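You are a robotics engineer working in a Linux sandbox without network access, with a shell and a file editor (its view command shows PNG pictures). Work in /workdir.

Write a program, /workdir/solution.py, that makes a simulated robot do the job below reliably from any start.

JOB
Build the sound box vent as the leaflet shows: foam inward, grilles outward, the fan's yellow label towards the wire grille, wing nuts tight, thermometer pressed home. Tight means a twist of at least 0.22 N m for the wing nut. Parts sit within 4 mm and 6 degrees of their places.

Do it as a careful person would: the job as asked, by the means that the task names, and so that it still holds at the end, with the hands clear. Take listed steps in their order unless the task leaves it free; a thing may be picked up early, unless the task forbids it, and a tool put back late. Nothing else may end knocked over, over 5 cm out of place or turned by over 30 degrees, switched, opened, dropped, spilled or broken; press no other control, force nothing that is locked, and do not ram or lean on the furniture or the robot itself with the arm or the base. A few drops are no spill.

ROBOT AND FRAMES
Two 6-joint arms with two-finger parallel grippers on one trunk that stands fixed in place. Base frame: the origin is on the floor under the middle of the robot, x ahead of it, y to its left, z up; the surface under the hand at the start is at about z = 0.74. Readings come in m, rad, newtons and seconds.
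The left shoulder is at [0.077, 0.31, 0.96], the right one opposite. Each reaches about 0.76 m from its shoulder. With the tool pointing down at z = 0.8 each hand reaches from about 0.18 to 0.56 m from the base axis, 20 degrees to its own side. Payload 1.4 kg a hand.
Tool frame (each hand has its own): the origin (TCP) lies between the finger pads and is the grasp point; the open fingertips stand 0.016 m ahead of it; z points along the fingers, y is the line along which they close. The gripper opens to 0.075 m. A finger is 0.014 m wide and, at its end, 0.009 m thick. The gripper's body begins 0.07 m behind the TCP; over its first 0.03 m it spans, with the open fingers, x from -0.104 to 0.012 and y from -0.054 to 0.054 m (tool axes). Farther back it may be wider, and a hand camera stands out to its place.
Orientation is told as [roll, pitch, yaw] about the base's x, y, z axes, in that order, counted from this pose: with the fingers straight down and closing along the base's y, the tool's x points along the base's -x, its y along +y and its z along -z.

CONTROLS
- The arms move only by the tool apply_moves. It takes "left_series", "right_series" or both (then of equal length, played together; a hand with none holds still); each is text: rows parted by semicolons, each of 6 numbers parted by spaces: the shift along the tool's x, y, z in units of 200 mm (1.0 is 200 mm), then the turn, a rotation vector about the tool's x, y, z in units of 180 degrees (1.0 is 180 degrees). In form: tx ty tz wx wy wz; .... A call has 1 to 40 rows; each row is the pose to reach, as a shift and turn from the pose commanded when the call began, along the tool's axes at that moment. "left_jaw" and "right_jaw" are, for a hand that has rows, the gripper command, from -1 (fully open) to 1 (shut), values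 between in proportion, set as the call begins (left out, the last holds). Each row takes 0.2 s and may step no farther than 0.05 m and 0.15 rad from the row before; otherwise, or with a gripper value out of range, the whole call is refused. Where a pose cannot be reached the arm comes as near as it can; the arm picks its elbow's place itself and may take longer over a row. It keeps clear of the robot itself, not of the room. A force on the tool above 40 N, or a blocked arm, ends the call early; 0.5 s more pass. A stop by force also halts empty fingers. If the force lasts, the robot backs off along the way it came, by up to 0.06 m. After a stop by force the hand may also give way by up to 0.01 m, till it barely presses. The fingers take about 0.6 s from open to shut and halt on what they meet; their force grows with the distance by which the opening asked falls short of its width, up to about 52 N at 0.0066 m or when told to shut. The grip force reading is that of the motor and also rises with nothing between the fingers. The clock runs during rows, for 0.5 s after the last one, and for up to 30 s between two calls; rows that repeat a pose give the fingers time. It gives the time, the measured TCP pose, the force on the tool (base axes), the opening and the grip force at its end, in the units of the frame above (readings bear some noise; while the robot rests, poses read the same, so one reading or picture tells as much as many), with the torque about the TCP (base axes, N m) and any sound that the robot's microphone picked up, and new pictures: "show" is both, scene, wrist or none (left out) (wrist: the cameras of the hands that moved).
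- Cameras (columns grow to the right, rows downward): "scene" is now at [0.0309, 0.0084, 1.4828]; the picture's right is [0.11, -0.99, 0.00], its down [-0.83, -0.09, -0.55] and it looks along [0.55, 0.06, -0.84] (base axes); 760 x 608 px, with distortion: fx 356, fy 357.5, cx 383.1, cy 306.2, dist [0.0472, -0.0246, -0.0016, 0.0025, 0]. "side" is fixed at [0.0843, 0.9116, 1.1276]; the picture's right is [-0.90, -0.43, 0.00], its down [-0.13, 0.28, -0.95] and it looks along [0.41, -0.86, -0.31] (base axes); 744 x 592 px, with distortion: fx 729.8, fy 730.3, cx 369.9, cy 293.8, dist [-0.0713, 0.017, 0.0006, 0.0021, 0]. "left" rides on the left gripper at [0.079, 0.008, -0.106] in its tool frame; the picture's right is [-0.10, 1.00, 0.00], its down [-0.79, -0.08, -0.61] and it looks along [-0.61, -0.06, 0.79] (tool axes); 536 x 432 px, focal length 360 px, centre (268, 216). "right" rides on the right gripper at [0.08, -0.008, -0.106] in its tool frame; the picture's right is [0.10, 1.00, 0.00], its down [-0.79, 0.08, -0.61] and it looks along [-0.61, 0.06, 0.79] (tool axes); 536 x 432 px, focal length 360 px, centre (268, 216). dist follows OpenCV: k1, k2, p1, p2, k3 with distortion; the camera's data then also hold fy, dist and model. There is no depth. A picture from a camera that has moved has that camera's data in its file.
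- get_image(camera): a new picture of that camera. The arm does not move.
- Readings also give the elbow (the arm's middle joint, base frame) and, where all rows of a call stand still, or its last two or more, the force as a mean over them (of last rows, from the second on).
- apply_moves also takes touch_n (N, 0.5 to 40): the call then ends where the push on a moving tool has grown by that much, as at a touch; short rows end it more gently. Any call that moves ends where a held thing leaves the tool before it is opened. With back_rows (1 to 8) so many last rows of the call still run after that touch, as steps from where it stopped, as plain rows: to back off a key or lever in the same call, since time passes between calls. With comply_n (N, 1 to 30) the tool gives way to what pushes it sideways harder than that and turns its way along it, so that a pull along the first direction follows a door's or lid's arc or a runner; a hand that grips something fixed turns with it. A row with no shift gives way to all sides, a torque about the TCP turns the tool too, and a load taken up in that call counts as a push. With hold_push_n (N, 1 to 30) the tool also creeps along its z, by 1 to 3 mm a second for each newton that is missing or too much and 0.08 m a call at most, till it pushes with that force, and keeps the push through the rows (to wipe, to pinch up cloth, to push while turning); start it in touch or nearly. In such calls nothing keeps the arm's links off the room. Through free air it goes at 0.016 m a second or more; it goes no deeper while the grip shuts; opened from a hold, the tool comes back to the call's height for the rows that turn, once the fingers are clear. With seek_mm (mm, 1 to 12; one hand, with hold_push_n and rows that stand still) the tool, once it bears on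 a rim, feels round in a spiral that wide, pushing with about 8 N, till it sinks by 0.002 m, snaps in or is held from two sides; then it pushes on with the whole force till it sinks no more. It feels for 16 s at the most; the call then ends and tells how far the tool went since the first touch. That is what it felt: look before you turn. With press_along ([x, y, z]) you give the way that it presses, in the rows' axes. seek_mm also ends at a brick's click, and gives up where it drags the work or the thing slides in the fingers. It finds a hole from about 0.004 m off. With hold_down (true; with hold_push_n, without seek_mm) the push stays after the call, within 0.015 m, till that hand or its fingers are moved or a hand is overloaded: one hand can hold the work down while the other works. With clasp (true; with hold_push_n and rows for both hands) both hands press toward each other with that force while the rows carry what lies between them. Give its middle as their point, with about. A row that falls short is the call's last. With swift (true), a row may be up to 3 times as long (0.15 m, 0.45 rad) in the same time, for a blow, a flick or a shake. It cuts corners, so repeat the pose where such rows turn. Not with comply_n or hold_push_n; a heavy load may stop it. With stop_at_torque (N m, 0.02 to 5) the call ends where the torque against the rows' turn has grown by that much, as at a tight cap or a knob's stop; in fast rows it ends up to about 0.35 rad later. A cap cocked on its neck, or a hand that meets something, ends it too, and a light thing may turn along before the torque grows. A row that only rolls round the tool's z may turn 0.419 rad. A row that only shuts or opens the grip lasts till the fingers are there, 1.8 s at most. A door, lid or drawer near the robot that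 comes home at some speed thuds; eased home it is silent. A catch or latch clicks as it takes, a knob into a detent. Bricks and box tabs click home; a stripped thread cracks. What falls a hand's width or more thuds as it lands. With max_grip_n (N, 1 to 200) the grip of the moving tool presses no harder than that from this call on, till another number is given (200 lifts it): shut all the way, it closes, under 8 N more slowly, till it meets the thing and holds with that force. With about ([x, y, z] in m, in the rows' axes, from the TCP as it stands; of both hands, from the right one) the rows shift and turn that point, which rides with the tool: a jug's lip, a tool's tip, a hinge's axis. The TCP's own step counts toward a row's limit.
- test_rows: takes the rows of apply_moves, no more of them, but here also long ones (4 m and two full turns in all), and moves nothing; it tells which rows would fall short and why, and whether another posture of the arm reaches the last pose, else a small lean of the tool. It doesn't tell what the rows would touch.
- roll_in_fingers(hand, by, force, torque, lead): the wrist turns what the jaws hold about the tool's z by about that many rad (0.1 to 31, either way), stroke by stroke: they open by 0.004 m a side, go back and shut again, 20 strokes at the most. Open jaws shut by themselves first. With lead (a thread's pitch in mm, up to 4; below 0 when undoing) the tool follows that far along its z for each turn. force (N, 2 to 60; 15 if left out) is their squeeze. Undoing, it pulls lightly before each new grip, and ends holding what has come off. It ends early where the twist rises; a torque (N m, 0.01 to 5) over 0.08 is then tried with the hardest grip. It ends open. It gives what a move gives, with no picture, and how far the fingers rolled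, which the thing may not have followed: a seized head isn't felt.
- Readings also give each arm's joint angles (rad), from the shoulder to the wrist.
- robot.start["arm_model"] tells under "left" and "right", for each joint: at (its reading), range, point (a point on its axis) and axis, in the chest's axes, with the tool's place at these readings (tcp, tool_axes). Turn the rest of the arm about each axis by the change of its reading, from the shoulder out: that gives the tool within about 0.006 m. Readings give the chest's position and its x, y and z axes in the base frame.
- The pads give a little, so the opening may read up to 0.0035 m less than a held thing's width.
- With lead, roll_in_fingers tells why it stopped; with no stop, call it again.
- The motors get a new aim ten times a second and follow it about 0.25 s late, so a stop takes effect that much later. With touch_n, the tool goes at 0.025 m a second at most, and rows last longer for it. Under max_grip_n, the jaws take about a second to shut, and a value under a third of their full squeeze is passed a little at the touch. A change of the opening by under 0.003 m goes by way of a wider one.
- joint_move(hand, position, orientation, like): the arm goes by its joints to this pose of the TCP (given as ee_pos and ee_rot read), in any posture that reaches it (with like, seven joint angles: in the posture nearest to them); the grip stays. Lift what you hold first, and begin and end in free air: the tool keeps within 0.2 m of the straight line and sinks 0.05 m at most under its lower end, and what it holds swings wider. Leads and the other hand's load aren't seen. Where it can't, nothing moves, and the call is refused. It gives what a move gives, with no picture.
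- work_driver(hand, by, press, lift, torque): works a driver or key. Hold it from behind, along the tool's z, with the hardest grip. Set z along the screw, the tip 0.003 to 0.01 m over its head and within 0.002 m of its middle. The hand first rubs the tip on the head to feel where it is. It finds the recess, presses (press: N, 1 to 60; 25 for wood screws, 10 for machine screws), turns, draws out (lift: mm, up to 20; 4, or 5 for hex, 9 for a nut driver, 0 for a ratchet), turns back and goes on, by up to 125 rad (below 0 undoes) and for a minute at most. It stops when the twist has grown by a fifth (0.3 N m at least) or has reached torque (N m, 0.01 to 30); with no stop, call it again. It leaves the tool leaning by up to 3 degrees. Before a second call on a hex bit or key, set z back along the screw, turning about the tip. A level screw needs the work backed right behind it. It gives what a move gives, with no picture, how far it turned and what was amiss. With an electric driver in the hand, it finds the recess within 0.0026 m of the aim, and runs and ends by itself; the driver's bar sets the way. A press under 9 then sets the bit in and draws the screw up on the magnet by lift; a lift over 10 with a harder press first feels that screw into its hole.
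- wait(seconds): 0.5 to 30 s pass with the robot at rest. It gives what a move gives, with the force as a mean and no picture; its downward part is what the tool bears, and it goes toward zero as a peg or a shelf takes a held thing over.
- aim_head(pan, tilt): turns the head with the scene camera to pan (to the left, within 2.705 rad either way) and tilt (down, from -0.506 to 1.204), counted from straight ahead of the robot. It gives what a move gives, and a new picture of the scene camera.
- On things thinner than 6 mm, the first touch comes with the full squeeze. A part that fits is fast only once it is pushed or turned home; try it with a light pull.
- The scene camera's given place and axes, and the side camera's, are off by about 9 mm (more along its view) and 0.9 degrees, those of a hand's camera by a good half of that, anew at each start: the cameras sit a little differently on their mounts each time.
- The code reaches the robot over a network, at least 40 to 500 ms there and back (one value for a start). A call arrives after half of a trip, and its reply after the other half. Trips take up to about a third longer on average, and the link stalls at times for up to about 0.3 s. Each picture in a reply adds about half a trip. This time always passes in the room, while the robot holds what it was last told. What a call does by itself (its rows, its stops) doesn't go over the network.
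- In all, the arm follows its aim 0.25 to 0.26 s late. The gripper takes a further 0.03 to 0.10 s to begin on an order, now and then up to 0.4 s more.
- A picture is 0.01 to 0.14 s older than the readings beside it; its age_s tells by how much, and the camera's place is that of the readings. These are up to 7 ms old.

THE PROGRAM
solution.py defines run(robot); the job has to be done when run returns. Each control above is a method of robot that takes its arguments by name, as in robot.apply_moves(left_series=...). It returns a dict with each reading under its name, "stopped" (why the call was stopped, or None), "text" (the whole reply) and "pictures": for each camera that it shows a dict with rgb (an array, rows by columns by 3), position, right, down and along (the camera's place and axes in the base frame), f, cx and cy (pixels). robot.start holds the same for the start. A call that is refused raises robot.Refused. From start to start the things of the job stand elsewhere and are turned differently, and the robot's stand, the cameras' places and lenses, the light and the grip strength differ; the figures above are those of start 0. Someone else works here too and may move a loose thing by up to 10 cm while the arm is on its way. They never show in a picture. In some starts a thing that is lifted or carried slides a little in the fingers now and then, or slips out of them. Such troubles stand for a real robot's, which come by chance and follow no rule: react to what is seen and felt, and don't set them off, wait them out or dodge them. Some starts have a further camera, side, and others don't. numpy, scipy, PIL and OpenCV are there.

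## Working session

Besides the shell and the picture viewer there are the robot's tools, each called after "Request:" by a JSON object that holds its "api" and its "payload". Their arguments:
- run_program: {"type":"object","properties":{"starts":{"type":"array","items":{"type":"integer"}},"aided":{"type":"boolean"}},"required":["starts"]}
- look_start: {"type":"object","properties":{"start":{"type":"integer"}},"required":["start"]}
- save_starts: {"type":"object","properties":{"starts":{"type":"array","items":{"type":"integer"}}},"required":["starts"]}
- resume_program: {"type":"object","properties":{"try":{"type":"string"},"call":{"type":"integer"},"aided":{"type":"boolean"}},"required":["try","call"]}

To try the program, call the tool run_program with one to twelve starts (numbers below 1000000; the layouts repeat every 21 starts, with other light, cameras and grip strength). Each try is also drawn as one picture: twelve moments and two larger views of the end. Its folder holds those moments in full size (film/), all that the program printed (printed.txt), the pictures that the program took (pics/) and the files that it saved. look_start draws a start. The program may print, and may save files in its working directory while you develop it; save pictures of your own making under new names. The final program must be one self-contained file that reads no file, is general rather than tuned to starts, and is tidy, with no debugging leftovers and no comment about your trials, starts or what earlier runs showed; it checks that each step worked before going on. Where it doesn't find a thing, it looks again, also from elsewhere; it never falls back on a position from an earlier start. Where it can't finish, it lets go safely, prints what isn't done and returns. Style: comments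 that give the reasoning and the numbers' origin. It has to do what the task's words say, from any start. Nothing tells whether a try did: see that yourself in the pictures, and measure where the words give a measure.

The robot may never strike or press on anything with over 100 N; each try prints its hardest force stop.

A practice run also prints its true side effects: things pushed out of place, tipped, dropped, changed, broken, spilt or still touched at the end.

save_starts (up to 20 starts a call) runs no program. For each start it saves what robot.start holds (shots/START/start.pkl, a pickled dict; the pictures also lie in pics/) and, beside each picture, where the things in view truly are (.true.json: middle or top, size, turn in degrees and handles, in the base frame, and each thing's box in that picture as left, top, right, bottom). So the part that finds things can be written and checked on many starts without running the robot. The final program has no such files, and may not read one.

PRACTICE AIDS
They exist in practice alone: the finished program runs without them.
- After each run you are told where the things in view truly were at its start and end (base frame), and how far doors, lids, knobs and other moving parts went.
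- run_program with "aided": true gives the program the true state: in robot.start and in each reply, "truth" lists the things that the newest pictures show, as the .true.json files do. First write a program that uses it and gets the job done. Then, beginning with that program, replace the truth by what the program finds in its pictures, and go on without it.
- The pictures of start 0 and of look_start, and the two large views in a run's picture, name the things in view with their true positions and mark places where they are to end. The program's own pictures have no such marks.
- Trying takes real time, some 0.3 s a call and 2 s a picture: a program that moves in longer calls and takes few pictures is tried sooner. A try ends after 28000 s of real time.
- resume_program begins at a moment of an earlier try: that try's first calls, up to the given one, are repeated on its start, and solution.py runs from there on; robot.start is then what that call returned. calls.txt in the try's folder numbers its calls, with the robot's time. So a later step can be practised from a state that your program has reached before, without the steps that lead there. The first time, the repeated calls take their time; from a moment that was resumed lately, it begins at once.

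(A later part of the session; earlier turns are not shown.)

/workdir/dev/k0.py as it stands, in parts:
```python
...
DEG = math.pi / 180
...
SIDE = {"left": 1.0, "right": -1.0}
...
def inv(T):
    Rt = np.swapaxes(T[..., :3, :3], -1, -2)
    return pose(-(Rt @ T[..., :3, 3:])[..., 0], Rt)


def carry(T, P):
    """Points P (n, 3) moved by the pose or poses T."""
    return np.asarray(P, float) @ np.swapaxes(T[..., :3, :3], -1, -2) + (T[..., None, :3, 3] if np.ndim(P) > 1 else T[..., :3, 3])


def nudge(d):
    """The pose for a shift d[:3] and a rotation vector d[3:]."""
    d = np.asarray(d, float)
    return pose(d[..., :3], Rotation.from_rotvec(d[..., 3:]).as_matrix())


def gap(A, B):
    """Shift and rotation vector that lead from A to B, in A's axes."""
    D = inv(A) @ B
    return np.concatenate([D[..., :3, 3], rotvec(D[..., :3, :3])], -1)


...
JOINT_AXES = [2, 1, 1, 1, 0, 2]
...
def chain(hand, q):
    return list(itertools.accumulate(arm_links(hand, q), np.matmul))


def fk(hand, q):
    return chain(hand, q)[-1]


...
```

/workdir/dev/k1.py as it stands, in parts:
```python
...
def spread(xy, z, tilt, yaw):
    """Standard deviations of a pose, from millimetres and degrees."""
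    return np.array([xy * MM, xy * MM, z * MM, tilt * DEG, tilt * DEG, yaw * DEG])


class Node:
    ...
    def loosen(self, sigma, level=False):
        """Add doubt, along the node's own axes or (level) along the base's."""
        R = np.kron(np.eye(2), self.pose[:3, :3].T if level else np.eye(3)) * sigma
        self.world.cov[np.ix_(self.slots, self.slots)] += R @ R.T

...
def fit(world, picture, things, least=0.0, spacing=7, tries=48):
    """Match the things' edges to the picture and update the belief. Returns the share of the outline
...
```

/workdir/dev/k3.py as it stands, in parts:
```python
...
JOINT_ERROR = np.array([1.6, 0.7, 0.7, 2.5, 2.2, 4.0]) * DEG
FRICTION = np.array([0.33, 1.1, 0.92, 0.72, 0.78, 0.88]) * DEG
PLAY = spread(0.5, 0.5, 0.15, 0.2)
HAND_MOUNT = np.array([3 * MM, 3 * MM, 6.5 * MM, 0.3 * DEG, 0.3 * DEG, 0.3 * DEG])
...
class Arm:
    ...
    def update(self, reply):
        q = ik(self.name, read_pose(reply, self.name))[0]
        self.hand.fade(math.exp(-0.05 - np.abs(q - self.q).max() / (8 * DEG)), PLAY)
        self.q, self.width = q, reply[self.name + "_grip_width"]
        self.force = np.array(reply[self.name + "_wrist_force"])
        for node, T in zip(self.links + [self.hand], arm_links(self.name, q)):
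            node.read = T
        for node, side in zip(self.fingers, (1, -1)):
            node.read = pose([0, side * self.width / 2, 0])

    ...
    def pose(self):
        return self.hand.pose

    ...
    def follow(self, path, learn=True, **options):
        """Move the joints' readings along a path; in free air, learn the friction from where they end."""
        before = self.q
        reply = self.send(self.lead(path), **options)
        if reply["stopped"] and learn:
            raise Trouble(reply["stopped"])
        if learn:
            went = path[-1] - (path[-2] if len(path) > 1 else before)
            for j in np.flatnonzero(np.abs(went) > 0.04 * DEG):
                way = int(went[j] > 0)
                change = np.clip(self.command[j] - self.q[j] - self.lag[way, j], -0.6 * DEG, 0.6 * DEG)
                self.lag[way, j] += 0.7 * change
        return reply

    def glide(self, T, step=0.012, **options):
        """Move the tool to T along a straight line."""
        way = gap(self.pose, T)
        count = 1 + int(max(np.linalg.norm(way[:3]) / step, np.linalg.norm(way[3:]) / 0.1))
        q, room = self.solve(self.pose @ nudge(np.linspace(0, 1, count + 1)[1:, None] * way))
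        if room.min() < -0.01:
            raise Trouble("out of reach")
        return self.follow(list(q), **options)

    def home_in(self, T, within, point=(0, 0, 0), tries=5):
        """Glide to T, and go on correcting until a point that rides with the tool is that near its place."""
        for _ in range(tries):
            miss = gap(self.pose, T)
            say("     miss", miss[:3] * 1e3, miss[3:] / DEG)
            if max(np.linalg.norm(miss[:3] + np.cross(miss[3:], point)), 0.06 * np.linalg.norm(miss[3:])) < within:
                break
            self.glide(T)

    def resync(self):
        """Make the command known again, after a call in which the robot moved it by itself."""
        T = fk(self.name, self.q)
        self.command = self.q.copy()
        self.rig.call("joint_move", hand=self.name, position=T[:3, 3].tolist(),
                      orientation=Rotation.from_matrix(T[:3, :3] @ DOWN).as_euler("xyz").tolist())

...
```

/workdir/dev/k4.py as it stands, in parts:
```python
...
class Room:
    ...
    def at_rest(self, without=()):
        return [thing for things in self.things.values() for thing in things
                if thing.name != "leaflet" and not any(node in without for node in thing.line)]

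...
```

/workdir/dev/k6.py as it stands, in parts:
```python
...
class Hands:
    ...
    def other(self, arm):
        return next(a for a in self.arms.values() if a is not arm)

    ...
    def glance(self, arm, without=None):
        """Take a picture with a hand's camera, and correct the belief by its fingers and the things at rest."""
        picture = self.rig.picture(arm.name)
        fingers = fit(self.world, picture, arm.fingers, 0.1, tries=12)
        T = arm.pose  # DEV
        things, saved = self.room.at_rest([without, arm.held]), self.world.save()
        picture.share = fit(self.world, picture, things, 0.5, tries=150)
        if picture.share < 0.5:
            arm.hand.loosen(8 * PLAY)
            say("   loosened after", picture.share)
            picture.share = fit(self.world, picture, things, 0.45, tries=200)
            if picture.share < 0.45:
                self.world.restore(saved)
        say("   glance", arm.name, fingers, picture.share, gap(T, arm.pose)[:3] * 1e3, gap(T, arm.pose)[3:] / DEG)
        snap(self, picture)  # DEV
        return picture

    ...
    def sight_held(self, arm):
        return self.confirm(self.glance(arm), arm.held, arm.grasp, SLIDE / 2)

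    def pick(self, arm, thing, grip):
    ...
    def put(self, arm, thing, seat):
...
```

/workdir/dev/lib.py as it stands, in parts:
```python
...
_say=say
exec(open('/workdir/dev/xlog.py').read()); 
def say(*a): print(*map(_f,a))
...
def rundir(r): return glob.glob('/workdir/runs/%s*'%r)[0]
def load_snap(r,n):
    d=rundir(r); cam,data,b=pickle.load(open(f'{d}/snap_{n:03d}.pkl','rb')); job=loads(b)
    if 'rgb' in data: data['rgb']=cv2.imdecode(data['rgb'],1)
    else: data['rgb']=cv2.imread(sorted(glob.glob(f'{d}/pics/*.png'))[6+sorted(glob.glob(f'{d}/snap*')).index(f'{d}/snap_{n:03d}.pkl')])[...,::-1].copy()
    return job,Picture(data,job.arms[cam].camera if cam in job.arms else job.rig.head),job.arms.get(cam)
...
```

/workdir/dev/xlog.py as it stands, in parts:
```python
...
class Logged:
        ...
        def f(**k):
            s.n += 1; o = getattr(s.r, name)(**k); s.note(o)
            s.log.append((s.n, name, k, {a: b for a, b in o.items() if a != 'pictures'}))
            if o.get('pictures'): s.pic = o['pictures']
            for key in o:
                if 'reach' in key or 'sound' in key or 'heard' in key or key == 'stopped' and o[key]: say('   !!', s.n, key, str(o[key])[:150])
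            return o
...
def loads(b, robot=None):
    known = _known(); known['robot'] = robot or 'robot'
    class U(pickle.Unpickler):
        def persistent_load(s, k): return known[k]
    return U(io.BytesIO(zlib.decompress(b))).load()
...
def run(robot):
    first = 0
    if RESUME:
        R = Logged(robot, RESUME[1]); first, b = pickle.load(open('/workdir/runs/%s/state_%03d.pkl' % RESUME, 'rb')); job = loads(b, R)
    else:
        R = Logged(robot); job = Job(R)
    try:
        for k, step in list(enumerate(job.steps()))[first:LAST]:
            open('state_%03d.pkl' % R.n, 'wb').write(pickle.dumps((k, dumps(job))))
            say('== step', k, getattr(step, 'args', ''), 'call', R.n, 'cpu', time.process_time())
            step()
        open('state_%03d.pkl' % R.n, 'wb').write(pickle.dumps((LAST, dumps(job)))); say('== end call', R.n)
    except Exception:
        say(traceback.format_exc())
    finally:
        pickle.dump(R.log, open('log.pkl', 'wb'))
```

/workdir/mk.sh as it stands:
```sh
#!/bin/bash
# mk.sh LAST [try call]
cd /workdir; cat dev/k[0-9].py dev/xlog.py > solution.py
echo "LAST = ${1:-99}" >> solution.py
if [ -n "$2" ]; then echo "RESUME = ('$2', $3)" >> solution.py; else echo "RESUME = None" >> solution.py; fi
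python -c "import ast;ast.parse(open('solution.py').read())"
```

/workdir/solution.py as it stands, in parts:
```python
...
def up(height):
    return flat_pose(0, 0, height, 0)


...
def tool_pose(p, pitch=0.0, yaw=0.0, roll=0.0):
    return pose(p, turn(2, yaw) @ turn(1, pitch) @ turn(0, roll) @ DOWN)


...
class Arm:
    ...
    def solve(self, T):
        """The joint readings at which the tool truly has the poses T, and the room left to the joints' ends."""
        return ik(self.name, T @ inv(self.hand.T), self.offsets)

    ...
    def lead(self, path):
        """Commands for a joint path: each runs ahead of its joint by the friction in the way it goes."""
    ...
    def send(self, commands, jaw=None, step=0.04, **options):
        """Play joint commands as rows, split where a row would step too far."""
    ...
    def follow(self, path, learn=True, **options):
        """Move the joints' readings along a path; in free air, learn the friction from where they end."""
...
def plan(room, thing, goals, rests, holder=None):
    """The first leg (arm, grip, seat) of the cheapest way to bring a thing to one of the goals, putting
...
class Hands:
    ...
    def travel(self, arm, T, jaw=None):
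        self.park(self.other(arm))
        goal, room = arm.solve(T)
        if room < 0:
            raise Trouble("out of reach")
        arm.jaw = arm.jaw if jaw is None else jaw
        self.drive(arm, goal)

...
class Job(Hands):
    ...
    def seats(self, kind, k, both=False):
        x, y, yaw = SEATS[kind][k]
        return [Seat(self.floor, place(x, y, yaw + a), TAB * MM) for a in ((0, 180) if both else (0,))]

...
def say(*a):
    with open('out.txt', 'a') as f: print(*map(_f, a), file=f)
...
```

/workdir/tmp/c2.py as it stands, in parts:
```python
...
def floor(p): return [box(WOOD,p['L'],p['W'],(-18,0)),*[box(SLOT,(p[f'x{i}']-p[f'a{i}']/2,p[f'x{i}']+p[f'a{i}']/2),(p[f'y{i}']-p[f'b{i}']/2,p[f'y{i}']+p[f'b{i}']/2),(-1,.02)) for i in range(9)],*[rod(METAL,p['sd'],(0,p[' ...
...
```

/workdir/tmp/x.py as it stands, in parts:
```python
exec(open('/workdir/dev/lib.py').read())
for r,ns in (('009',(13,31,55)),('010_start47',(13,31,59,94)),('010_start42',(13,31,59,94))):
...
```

```bash
cd /workdir; export OMP_NUM_THREADS=1 OPENBLAS_NUM_THREADS=1
cat > tmp/b2.py <<'E'
exec(open('/workdir/dev/lib.py').read())
# joint bundle over all views of a run: things + camera mount constant, hand free per view
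for r in sys.argv[1:]:
    ns=[int(f[-7:-4]) for f in sorted(glob.glob(rundir(r)+'/snap*'))]
    base,_,_=load_snap(r,ns[-1]); w=base.world; rows=[]
    for t in base.room.at_rest(): t.loosen(spread(2,.1,.1,.5),True)
    for rep in range(2):
      rows=[]
      for n in ns:
        job,pic,a0=load_snap(r,n); arm=base.arms[a0.name]; pic.camera=arm.camera
        for x,y in zip(arm.links+[arm.hand]+arm.fingers,a0.links+[a0.hand]+a0.fingers): x.read=y.read
        o=base.other(arm); 
        for x,y in zip(o.links+[o.hand],job.other(a0).links+[job.other(a0).hand]): x.read=y.read
        for l in arm.links: l.put(l.parent,l.T,np.zeros(6))
        arm.hand.put(arm.hand.parent,np.eye(4),spread(5,5,1,1))
        arm.hand.T=inv(arm.links[-1].pose@arm.hand.read)@a0.camera.pose@inv(arm.camera.read@arm.camera.T)
        sh=fit(w,pic,base.room.at_rest(),.45,tries=60)
        if sh>.45: rows.append((a0.name,a0.q,a0.command,arm.pose,w.cov[np.ix_(arm.hand.slots,arm.hand.slots)].copy(),sh))
    pickle.dump(rows,open(f'tmp/rows_{r}.pkl','wb'))
E
(python tmp/b2.py 010_start47 & python tmp/b2.py 010_start42; wait)
cat > tmp/b3.py <<'E'
exec(open('/workdir/dev/lib.py').read())
from scipy.optimize import least_squares
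def grav(h,q):
    c=chain(h,q); m=[(carry(c[1],[0,0,.13]),1.0,1),(carry(c[2],[.12,0,0]),.7,2),(carry(c[3],[0,0,-.04]),.4,3),(carry(c[5],[0,0,-.07]),.7,5)]
    return np.array([sum(np.cross(p-c[j][:3,3],[0,0,-9.8*k])@c[j][:3,JOINT_AXES[j]] for p,k,l in m if l>=j) for j in range(6)])
for r in sys.argv[1:]:
  rows=pickle.load(open(f'tmp/rows_{r}.pkl','rb'))
  for h in SIDE:
    R=[x for x in rows if x[0]==h]; q=np.array([x[1] for x in R]); c=np.array([x[2] for x in R]); T=np.array([x[3] for x in R])
    W=[np.linalg.inv(np.linalg.cholesky(x[4]+np.diag(spread(.3,.3,.07,.07)**2))) for x in R]; g=np.array([grav(h,x) for x in q]); s=np.sign(c-q)
    for name,use in(('off',[]),('+base',['b']),('+dir',['b','d']),('+grav',['b','g']),('+all',['b','d','g'])):
        def res(p,raw=False):
            dq=p[:6]+('d' in use)*p[6:12]*s+('g' in use)*p[12:18]*g
            e=gap(nudge(p[18:24]*('b' in use))@fk(h,q+dq)@nudge(p[24:30]*('b' in use)),T)
            return e if raw else np.concatenate([np.concatenate([w@x for w,x in zip(W,e)]),p/np.r_[[.05]*6,[.01]*12,[.005]*3,[.02,.02,.02],[.002]*3,[.005]*3]])
        p=least_squares(res,np.zeros(30)).x; e=res(p,True)
        print(r,h,name,'chi %.2f'%np.sqrt((res(p)[:-30]**2).mean()),(e.std(0)*[1e3,1e3,1e3,57,57,57]).round(2), *([(p[6:12]/DEG).round(2),(p[12:18]/DEG).round(2),(p[18:24]*[1e3,1e3,1e3,57,57,57]).round(1)] if name=='+all' else []))
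E
python tmp/b3.py 010_start47 010_start42
```

```text
010_start47 left off chi 3.78 [2.06 1.8  1.1  0.44 0.49 0.41]
010_start47 left +base chi 2.95 [1.65 1.19 0.82 0.19 0.48 0.42]
010_start47 left +dir chi 2.37 [1.46 0.93 0.86 0.18 0.41 0.25]
010_start47 left +grav chi 2.72 [1.49 1.36 1.06 0.19 0.39 0.42]
010_start47 left +all chi 2.11 [1.31 1.13 0.92 0.16 0.33 0.24] [-0.11 -0.08  0.04  0.26  0.04  0.36] [-0.    0.14  0.46  0.16  0.39  0.  ] [10.4  5.  -4.   0.  -1.2 -2.1]
010_start47 right off chi 3.31 [1.38 1.06 1.29 0.28 0.44 0.61]
010_start47 right +base chi 2.83 [1.24 1.14 0.79 0.21 0.38 0.6 ]
010_start47 right +dir chi 2.02 [1.01 1.32 0.62 0.21 0.29 0.32]
010_start47 right +grav chi 2.75 [1.31 1.12 0.75 0.21 0.35 0.59]
010_start47 right +all chi 1.97 [0.98 1.28 0.63 0.21 0.26 0.33] [-0.07 -0.1  -0.04  0.17  0.08  0.45] [ 0.    0.07 -0.29  0.49 -0.15  0.  ] [ 5.5 -4.6 -5.  -0.2 -0.7  0.9]
010_start42 left off chi 2.68 [1.31 1.23 1.88 0.22 0.21 0.25]
010_start42 left +base chi 1.80 [0.89 1.08 0.79 0.18 0.23 0.25]
010_start42 left +dir chi 1.59 [0.83 1.01 0.62 0.16 0.23 0.19]
010_start42 left +grav chi 1.69 [0.91 1.02 0.74 0.17 0.2  0.24]
010_start42 left +all chi 1.47 [0.88 0.9  0.53 0.15 0.2  0.18] [-0.13 -0.06  0.01  0.07 -0.02  0.06] [-0.    0.03  0.2   0.35  1.    0.  ] [ 4.3 10.9 -1.9  0.5 -0.4 -0.4]
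010_start42 right off chi 2.40 [1.83 1.49 1.32 0.19 0.26 0.19]
010_start42 right +base chi 1.74 [1.27 1.23 0.87 0.16 0.24 0.17]
010_start42 right +dir chi 1.58 [1.25 1.27 0.73 0.16 0.21 0.16]
010_start42 right +grav chi 1.70 [1.27 1.19 0.89 0.16 0.2  0.17]
010_start42 right +all chi 1.46 [1.14 1.21 0.59 0.14 0.19 0.17] [-0.05 -0.15 -0.01  0.05 -0.07  0.01] [ 0.    0.13 -0.3   0.58  0.3  -0.  ] [ 6.4 -6.8 -7.6 -0.2 -0.6  1. ]
```

```bash
cd /workdir; export OMP_NUM_THREADS=1 OPENBLAS_NUM_THREADS=1
cat > dev/e7.py <<'E'
def _fine(self):
    arm = self.arms["left"]; rnd = np.random.default_rng(1)
    T0 = tool_pose([.4, .05, .93], -.15, 0)
    self.travel(arm, T0); rec = []
    for mode in (1, 2, 4, 7):
        out = []
        for k in range(10):
            T = T0 @ nudge(rnd.normal(size=6) * [.003, .003, .003, .008, .008, .008]); q = arm.solve(T)[0]; e = []
            for it in range(3):
                q0, c0 = arm.q, arm.command
                path = list(np.linspace(arm.q, q, mode + 1)[1:])
                if mode > 1:
                    c = arm.lead([q])[0]; way = (q > arm.q).astype(int); mv = np.abs(q - arm.q) > .04 * DEG
                    first = np.where(mv & (np.abs(c - c0) > np.abs(q - q0) + .3 * np.abs(arm.lag[way, range(6)])), arm.q + .7 * arm.lag[way, range(6)], c0)
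                    arm.send(list(np.linspace(first, c, mode)))
                    for j in np.flatnonzero(mv): arm.lag[way[j], j] += .5 * np.clip(arm.command[j] - arm.q[j] - arm.lag[way[j], j], -.01, .01)
                else: arm.follow([q])
                rec.append((mode, q0, c0, q, arm.command, arm.q))
                m = gap(arm.pose, T); e.append((m[:3] + np.cross(m[3:], [0, 0, .085])) * 1e3)
            out.append(e)
        say(mode, np.sqrt((np.array(out) ** 2).mean(0)), (arm.lag / DEG * 10))
    pickle.dump(rec, open('rec.pkl', 'wb'))
Job.steps = lambda self: [None] * 3 + [lambda: _fine(self)]
E
./mk.sh 6 009_start47 28; cat dev/e7.py >> solution.py
```

```text
(no output)
```

Request:
{"api": "resume_program", "payload": {"try": "009_start47", "call": 28}}

```text
start 47: the program ran to its end; ended at 230 s after 122 calls; force stops 0; side effects: none; picture: runs/011_start47/film.png
truly, at the start (base frame, m): vent floor middle [0.433, -0.01, 0.807], turned -86.0 degrees; side wall middle [0.567, 0.387, 0.797], turned 1.0 degrees; side wall middle [0.568, 0.332, 0.797], turned 1.0 degrees; foam baffle middle [0.378, 0.477, 0.788], turned -40.0 degrees; foam baffle middle [0.568, 0.272, 0.797], turned 1.0 degrees; foam baffle middle [0.645, 0.472, 0.788], turned 84.0 degrees; louvre panel middle [0.451, 0.212, 0.797], turned 1.0 degrees; wire grille panel middle [0.687, 0.214, 0.797], turned 1.0 degrees; blue dust filter middle [0.569, 0.215, 0.797], turned 1.0 degrees; cooling fan middle [0.523, -0.412, 0.818], turned 86.0 degrees; vent lid middle [0.661, 0.007, 0.755], turned -87.0 degrees; rubber buffer middle [0.376, -0.272, 0.782], turned -91.0 degrees; rubber buffer middle [0.375, -0.327, 0.782], turned -91.0 degrees; rubber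 buffer middle [0.374, -0.382, 0.782], turned -91.0 degrees; rubber buffer middle [0.373, -0.437, 0.782], turned -91.0 degrees; wing nut middle [0.436, -0.273, 0.787], turned -1.0 degrees
truly, at the end (base frame, m): vent floor middle [0.391, -0.011, 0.807], turned -89.0 degrees; side wall middle [0.567, 0.387, 0.797], turned 1.0 degrees; side wall middle [0.568, 0.332, 0.797], turned 1.0 degrees; foam baffle middle [0.378, 0.477, 0.788], turned -40.0 degrees; foam baffle middle [0.568, 0.272, 0.797], turned 1.0 degrees; foam baffle middle [0.645, 0.472, 0.788], turned 84.0 degrees; louvre panel middle [0.451, 0.212, 0.797], turned 1.0 degrees; wire grille panel middle [0.687, 0.214, 0.797], turned 1.0 degrees; blue dust filter middle [0.569, 0.215, 0.797], turned 1.0 degrees; cooling fan middle [0.523, -0.412, 0.818], turned 86.0 degrees; vent lid middle [0.661, 0.007, 0.755], turned -87.0 degrees; rubber buffer middle [0.376, -0.272, 0.782], turned -91.0 degrees; rubber buffer middle [0.375, -0.327, 0.782], turned -91.0 degrees; rubber buffer middle [0.374, -0.382, 0.782], turned -91.0 degrees; rubber buffer middle [0.373, -0.437, 0.782], turned -91.0 degrees; wing nut middle [0.436, -0.273, 0.787], turned -1.0 degrees
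```

```bash
cd /workdir; export OMP_NUM_THREADS=1 OPENBLAS_NUM_THREADS=1; cat runs/011_start47/out.txt; python - <<'E'
import pickle,numpy as np
np.set_printoptions(suppress=True,linewidth=200,precision=2)
rec=pickle.load(open('runs/011_start47/rec.pkl','rb')); D=np.pi/180
for mode in(1,2,4,7):
    r=np.array([x[1:] for x in rec if x[0]==mode])/D
    q0,c0,q,c,q1=r.transpose(1,0,2)
    s=[]
    for j in range(6):
        for sg in(-1,1):
            m=(q[:,j]-q0[:,j])*sg>.04; l=(c-q1)[m,j]; s.append('%.2f±%.2f'%(l.mean(),l.std()))
    print(mode,*s)
r=np.array([x[1:] for x in rec if x[0]==7])/D;q0,c0,q,c,q1=r.transpose(1,0,2)
for k in range(12): print('want',q[k]-q0[k],'got',q1[k]-q0[k],'c-q',c[k]-q1[k])
E
```

```text
== step 3  call 28 cpu 0.62
   route 0.025 1
   route 0.025 1
1 [2.3 1.4 1.6 1.3 1.0 1.3 2.2 1.4 1.8] [-3.0 -18.0 -9.9 -6.3 -3.5 -5.1 3.2 14.1 6.8 6.3 5.9 5.7]
2 [1.5 1.1 0.8 1.6 0.8 0.9 1.0 0.9 1.1] [-2.7 -16.5 -8.7 -7.0 -3.7 -6.8 3.7 11.0 7.6 4.3 5.0 6.5]
4 [1.5 1.1 1.2 1.0 1.0 0.9 1.3 1.1 1.0] [-4.4 -14.7 -10.7 -6.6 -3.5 -6.1 4.3 13.0 5.2 4.4 5.9 5.4]
7 [0.9 1.2 1.0 1.8 1.0 1.4 1.6 0.8 1.5] [-2.2 -16.0 -11.6 -4.4 -4.1 -6.0 2.9 14.2 5.7 3.5 5.4 7.9]
== end call 150
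1 -0.16±0.23 0.39±0.06 -1.54±0.30 1.42±0.21 -1.21±0.33 0.67±0.31 -0.55±0.22 0.65±0.29 -0.47±0.10 0.52±0.15 -0.66±0.15 0.65±0.12
2 -0.30±0.18 0.39±0.09 -1.52±0.14 1.27±0.18 -0.98±0.24 0.56±0.21 -0.58±0.20 0.63±0.26 -0.39±0.09 0.53±0.09 -0.59±0.15 0.65±0.15
4 -0.41±0.06 0.34±0.17 -1.58±0.14 1.35±0.11 -1.11±0.24 0.59±0.24 -0.65±0.16 0.50±0.24 -0.46±0.17 0.62±0.09 -0.61±0.08 0.66±0.11
7 -0.30±0.15 0.33±0.06 -1.52±0.11 1.36±0.13 -1.01±0.33 0.38±0.24 -0.42±0.17 0.42±0.22 -0.39±0.11 0.59±0.16 -0.64±0.05 0.65±0.13
want [-0.08 -2.56  4.49 -3.03 -1.62  1.05] got [-0.31 -2.55  4.54 -2.87 -1.52  0.93] c-q [-0.21 -1.48  0.46 -0.82 -0.46  0.66]
want [ 0.23 -0.01 -0.06 -0.16 -0.11  0.12] got [ 0.32 -0.09 -0.21 -0.5  -0.02  0.12] c-q [ 0.34 -1.38 -0.92 -0.4  -0.49  0.6 ]
want [-0.09  0.09  0.15  0.34 -0.08  0.  ] got [-0.27  0.16  0.58  0.3  -0.32  0.14] c-q [-0.14  1.22  0.06  0.48 -0.21  0.46]
want [-0.19  1.1  -2.94  1.6   1.65 -0.84] got [-0.09  1.08 -2.87  1.69  1.49 -0.8 ] c-q [-0.34  1.28 -1.06  0.38  0.75 -0.65]
want [-0.11  0.02 -0.07 -0.08  0.16 -0.04] got [-0.1   0.14 -0.48 -0.36  0.39 -0.2 ] c-q [-0.3   1.14 -0.61 -0.29  0.44 -0.45]
want [-0.01 -0.12  0.42  0.28 -0.23  0.16] got [ 0.08 -0.2   0.34  0.06 -0.22  0.28] c-q [-0.38 -1.4   0.36  0.64 -0.34  0.48]
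want [-1.36  1.61 -1.15  1.1   0.39  1.73] got [-1.32  1.33 -0.55  0.98  0.58  1.69] c-q [-0.34  1.55 -1.42  0.65  0.36  0.58]
want [-0.04  0.28 -0.6   0.12 -0.19  0.04] got [-0.02  0.49 -0.93  0.5  -0.11  0.03] c-q [-0.31  1.21 -0.77  0.22 -0.41  0.55]
want [-0.02 -0.21  0.33 -0.38 -0.08  0.01] got [ 0.04 -0.21  0.2  -0.48 -0.26  0.09] c-q [-0.36 -1.43  0.44 -0.33 -0.19  0.46]
want [ 0.9  -2.38  5.15 -4.4  -0.72 -1.28] got [ 0.89 -2.25  5.12 -4.16 -0.62 -1.21] c-q [ 0.4  -1.56  0.4  -0.62 -0.39 -0.69]
want [ 0.01 -0.13  0.02 -0.24 -0.1  -0.07] got [-0.01 -0.07  0.13 -0.32  0.04 -0.02] c-q [ 0.41 -1.56  0.27 -0.43 -0.48 -0.71]
want [ 0.02 -0.06 -0.11  0.07 -0.15 -0.05] got [ 0.04 -0.13 -0.16  0.16 -0.08 -0.16] c-q [ 0.37 -1.46 -0.89  0.32 -0.47 -0.57]
```

```bash
cd /workdir; export OMP_NUM_THREADS=1 OPENBLAS_NUM_THREADS=1
python - <<'E'
p='/workdir/dev/k3.py'; s=open(p).read()
s=s.replace("PLAY = spread(0.5, 0.5, 0.15, 0.2)","PLAY = spread(1.5, 1.2, 0.3, 0.4)").replace("math.exp(-0.05 - np","math.exp(-0.12 - np")
s=s.replace("FRICTION = np.array([0.33, 1.1, 0.92, 0.72, 0.78, 0.88])","FRICTION = np.array([0.33, 1.25, 0.85, 0.65, 0.65, 0.75])")
s=s.replace("self.lag[way, j] += 0.7 * change","self.lag[way, j] += 0.4 * change")
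s=s.replace('''            say("     miss", miss[:3] * 1e3, miss[3:] / DEG)
''','')
s=s.replace("count = 1 + int(max(np.linalg.norm(way[:3])","count = 2 + int(max(np.linalg.norm(way[:3])")
open(p,'w').write(s)
p='/workdir/dev/k6.py'; s=open(p).read()
s=s.replace("arm.hand.loosen(8 * PLAY)","arm.hand.loosen(4 * PLAY)")
open(p,'w').write(s)
p='/workdir/dev/xlog.py'; s=open(p).read()
s=s.replace("job = loads(b, R)\n","job = loads(b, R)\n        for a in job.arms.values(): a.update(robot.start) if 'left_ee_pos' in robot.start else 0; a.hand.loosen(2 * PLAY); a.resync()\n        job.floor.loosen(spread(3, 0, 0, 1))\n")
open(p,'w').write(s)
E
cat > dev/e8.py <<'E'
def _ins(self):
    thing = self.room.things["baffle"][2]; goals = self.seats("baffle", 1, True); rnd = np.random.default_rng(2)
    arm, grip, seat = plan(self.room, thing, goals, []); self.pick(arm, thing, grip)
    def aim(h, off=(0, 0), tilt=(0, 0)):
        foot = pose([0, 0, -.009])
        return up(h) @ seat.pose @ foot @ nudge([off[0], off[1], 0, tilt[0] * DEG, tilt[1] * DEG, 0]) @ inv(foot) @ inv(thing.pose) @ arm.pose
    def where(): return carry(inv(seat.pose) @ thing.pose, [0, 0, -.009]) * 1e3 + [0, 0, 9]
    def path(Ts): return list(arm.solve(np.array(Ts))[0])
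    self.travel(arm, aim(.03)); self.sight_held(arm)
    for k in range(21):
        m = "ABC"[k % 3]; a = rnd.uniform(0, 7); e = np.array([math.cos(a), math.sin(a)]) * .002
        arm.glide(aim(.022, e)); self.sight_held(arm); t0 = self.rig.robot.log[-2][3]['t']
        if m == "B":
            tilt = (-5, 5); o = e - .003   # low corner at +x, +y
            arm.home_in(aim(.016, o, tilt), .001, tries=2); w0 = where()
            arm.follow(path([aim(h, o, tilt) for h in np.linspace(.014, .003, 4)]), learn=False); w1 = where()
            arm.follow(path([aim(.001, o + s, tilt) for s in np.linspace(.001, .008, 8)]), learn=False)
        else:
            arm.home_in(aim(.013, e), .001, tries=2); w0 = where()
            arm.follow(path([aim(h, e) for h in np.linspace(.011, .003, 3)]), learn=False); w1 = where()
            if m == "A":
                down = (fk(arm.name, arm.command)[:3, :3].T @ [0, 0, -1]).tolist()
                arm.send([arm.command] * 2, hold_push_n=8, seek_mm=5, press_along=down); arm.resync()
            else:
                for r in (.002, .004):
                    if where()[2] > 6: arm.follow(path([aim(.001, e + r * min(1, t / 3) * np.array([math.cos(t), math.sin(t)])) for t in np.arange(1, 15) * .7]), learn=False)
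        w2 = where(); f = arm.force
        if w2[2] < 7: arm.follow(path([aim(h) for h in (-.001, -.003)]), learn=False)
        say("TRIAL", m, e * 1e3, w0, w1, w2, where(), f, self.rig.robot.log[-1][3].get('t', 0) - t0)
Job.steps = lambda self: [None] * 3 + [lambda: _ins(self)]
E
./mk.sh 6 009_start47 28; cat dev/e8.py >> solution.py
```

```text
(no output)
```

Request:
{"api": "resume_program", "payload": {"try": "009_start47", "call": 28}}

```text
start 47: the program ran to its end; ended at 401 s after 162 calls; force stops 0; side effects: sv baffle1 is still touched; picture: runs/012_start47/film.png
truly, at the start (base frame, m): vent floor middle [0.433, -0.01, 0.807], turned -86.0 degrees; side wall middle [0.567, 0.387, 0.797], turned 1.0 degrees; side wall middle [0.568, 0.332, 0.797], turned 1.0 degrees; foam baffle middle [0.378, 0.477, 0.788], turned -40.0 degrees; foam baffle middle [0.568, 0.272, 0.797], turned 1.0 degrees; foam baffle middle [0.645, 0.472, 0.788], turned 84.0 degrees; louvre panel middle [0.451, 0.212, 0.797], turned 1.0 degrees; wire grille panel middle [0.687, 0.214, 0.797], turned 1.0 degrees; blue dust filter middle [0.569, 0.215, 0.797], turned 1.0 degrees; cooling fan middle [0.523, -0.412, 0.818], turned 86.0 degrees; vent lid middle [0.661, 0.007, 0.755], turned -87.0 degrees; rubber buffer middle [0.376, -0.272, 0.782], turned -91.0 degrees; rubber buffer middle [0.375, -0.327, 0.782], turned -91.0 degrees; rubber buffer middle [0.374, -0.382, 0.782], turned -91.0 degrees; rubber buffer middle [0.373, -0.437, 0.782], turned -91.0 degrees; wing nut middle [0.436, -0.273, 0.787], turned -1.0 degrees
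truly, at the end (base frame, m): vent floor middle [0.392, -0.011, 0.807], turned -90.0 degrees; side wall middle [0.567, 0.387, 0.797], turned 1.0 degrees; side wall middle [0.568, 0.332, 0.797], turned 1.0 degrees; foam baffle middle [0.378, 0.477, 0.788], turned -40.0 degrees; foam baffle middle [0.378, -0.009, 0.796], turned 1.0 degrees; foam baffle middle [0.645, 0.472, 0.788], turned 84.0 degrees; louvre panel middle [0.451, 0.212, 0.797], turned 1.0 degrees; wire grille panel middle [0.687, 0.214, 0.797], turned 1.0 degrees; blue dust filter middle [0.569, 0.215, 0.797], turned 1.0 degrees; cooling fan middle [0.523, -0.412, 0.818], turned 86.0 degrees; vent lid middle [0.661, 0.007, 0.755], turned -87.0 degrees; rubber buffer middle [0.376, -0.272, 0.782], turned -91.0 degrees; rubber buffer middle [0.375, -0.327, 0.782], turned -91.0 degrees; rubber buffer middle [0.374, -0.382, 0.782], turned -91.0 degrees; rubber buffer middle [0.373, -0.437, 0.782], turned -91.0 degrees; wing nut middle [0.436, -0.273, 0.787], turned -1.0 degrees
```

```bash
cd /workdir; f=$(ls -d runs/*/ | tail -1)out.txt; head -22 $f | grep -v @; grep -E "TRIAL|!!|Error|Trouble" $f | sort -s -k2,2
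```

```text
== step 3  call 30 cpu 0.73
  plan baffle ((left [0.0 0.0 75.0] [0.3 0.0 -1.0] 1)) 2.54 2
   route 0.025 1
   route 0.025 1
   glance left 0.30 0.61 [-1.9 -2.6 -1.6] [0.4 0.1 -0.2]
   confirm baffle 0.80 9143.60 0.88 [-0.4 0.3 -0.1] [0.2 0.4 0.0]
   width 0.0201 0.021
   grip off [0.3 1.5 0.5] [-0.2 -0.0 -0.0]
   route 0.025 3
   glance left 0.34 0.77 [1.8 2.3 3.3] [-0.6 -0.1 -0.1]
   confirm baffle 0.86 13533.16 0.93 [1.4 0.3 -0.6] [0.2 -0.7 -0.1]
   glance left 0.33 0.78 [1.5 0.6 0.4] [-0.1 0.0 0.3]
   confirm baffle 0.84 13519.42 0.91 [0.0 -0.0 -0.1] [-0.0 0.0 0.0]
   !! 48 stopped stopped in row 2 (left hand): it sank and bears again, or is held from two sides; the commanded pose is now the measured one
TRIAL A [-0.5 1.9] [-0.9 3.3 9.4] [-1.2 1.6 7.9] [1.3 -3.7 -0.6] [2.0 -2.4 -1.7] [0.5 0.2 1.9] 14.90
   glance left 0.35 0.76 [2.0 1.2 1.6] [-0.4 0.1 0.0]
   confirm baffle 0.84 13521.30 0.94 [-0.0 -0.1 0.0] [-0.1 -0.0 -0.0]
TRIAL B [-1.0 1.7] [-3.9 -1.6 15.6] [-1.8 -2.7 7.5] [1.6 -1.3 5.9] [0.8 -3.8 -1.1] [-3.6 1.0 1.1] 8.20
   !! 48 stopped stopped in row 2 (left hand): it sank and bears again, or is held from two sides; the commanded pose is now the measured one
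TRIAL A [-0.5 1.9] [-0.9 3.3 9.4] [-1.2 1.6 7.9] [1.3 -3.7 -0.6] [2.0 -2.4 -1.7] [0.5 0.2 1.9] 14.90
TRIAL A [1.6 1.2] [1.4 0.9 12.2] [2.4 0.6 6.2] [1.0 -2.2 -1.5] [2.4 -1.5 -2.2] [-0.8 1.1 3.2] 24.80
TRIAL A [0.5 1.9] [0.0 1.2 12.5] [2.3 0.2 3.1] [1.8 -2.2 -1.7] [1.9 -0.5 -2.8] [-0.3 0.6 3.9] 24.30
TRIAL A [-0.2 -2.0] [1.6 -2.0 13.3] [-0.0 -2.2 4.8] [1.8 -2.4 -1.5] [1.8 -0.7 -2.8] [0.5 0.4 3.3] 24.90
TRIAL A [-2.0 0.2] [-0.3 -0.3 12.7] [0.1 -0.3 3.3] [1.5 -1.4 -2.6] [1.8 -0.3 -3.3] [-0.1 -0.4 3.4] 24.40
TRIAL A [-0.6 -1.9] [0.6 -3.1 14.5] [-0.1 -1.7 1.8] [1.0 -1.8 -2.3] [1.5 -0.7 -3.0] [-0.5 0.3 3.5] 24.50
TRIAL A [-1.8 0.8] [-1.3 -0.2 13.8] [0.9 0.1 4.9] [1.3 -1.5 -2.0] [1.8 -0.2 -3.5] [-0.3 -0.5 4.1] 23.70
TRIAL B [-1.0 1.7] [-3.9 -1.6 15.6] [-1.8 -2.7 7.5] [1.6 -1.3 5.9] [0.8 -3.8 -1.1] [-3.6 1.0 1.1] 8.20
TRIAL B [-1.0 -1.7] [-4.7 -5.2 15.4] [-3.3 -4.2 8.6] [-1.7 -3.5 8.7] [-1.7 -3.5 8.7] [-4.5 1.5 3.3] 7.60
TRIAL B [1.9 0.8] [-6.2 0.6 13.7] [-0.2 -2.7 3.0] [1.9 -0.4 1.1] [1.1 -2.4 -2.4] [-2.1 0.1 -0.7] 8.50
TRIAL B [-1.4 -1.4] [-5.7 -6.0 16.4] [-5.3 -4.0 8.0] [1.3 -3.6 8.4] [1.3 -3.6 8.4] [-3.0 1.6 1.2] 7.50
TRIAL B [-0.1 -2.0] [-3.2 -6.7 15.6] [-4.2 -4.4 8.1] [4.3 -4.8 8.2] [4.3 -4.8 8.2] [-2.9 1.6 1.0] 7.40
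TRIAL B [1.8 0.9] [-2.2 -3.2 16.2] [0.5 -0.2 3.7] [1.4 0.1 0.8] [1.1 -1.5 -3.1] [-3.8 1.8 -0.5] 9.00
TRIAL B [0.5 1.9] [0.7 -2.2 17.9] [-4.0 -3.0 5.7] [1.3 0.7 4.7] [0.5 -1.8 -3.3] [-2.4 0.8 0.8] 8.70
TRIAL C [1.7 -1.1] [4.5 -2.3 14.8] [2.3 -0.1 7.1] [0.4 -2.0 -1.0] [2.5 -0.4 -2.4] [-1.1 1.7 -0.5] 9.30
TRIAL C [0.8 -1.9] [0.3 -0.7 13.7] [0.0 -4.5 7.4] [0.6 -4.5 7.8] [0.6 -4.5 7.8] [-2.3 3.2 0.9] 10.60
TRIAL C [-0.7 1.9] [-1.3 2.0 11.4] [0.3 -0.9 5.5] [0.3 -0.9 5.5] [1.4 -0.4 -3.1] [-0.8 -0.6 1.1] 6.00
TRIAL C [1.0 1.7] [1.9 0.9 12.6] [-0.2 2.6 6.6] [0.8 -1.2 0.5] [0.4 -1.2 -1.7] [-1.5 2.7 -1.2] 12.70
TRIAL C [-2.0 0.4] [-2.2 -3.1 12.8] [-0.4 -0.6 6.6] [-1.8 -2.2 7.2] [-1.8 -2.2 7.2] [-2.2 4.0 2.1] 11.80
TRIAL C [0.1 -2.0] [0.5 -4.6 12.5] [1.0 -2.9 6.8] [1.0 -3.7 7.3] [1.0 -3.7 7.3] [-2.1 3.8 1.7] 11.90
TRIAL C [-1.5 1.3] [-1.6 1.0 12.1] [-0.2 -0.4 4.2] [-0.2 -0.4 4.2] [2.1 0.8 -2.7] [0.2 0.2 2.0] 5.70
```

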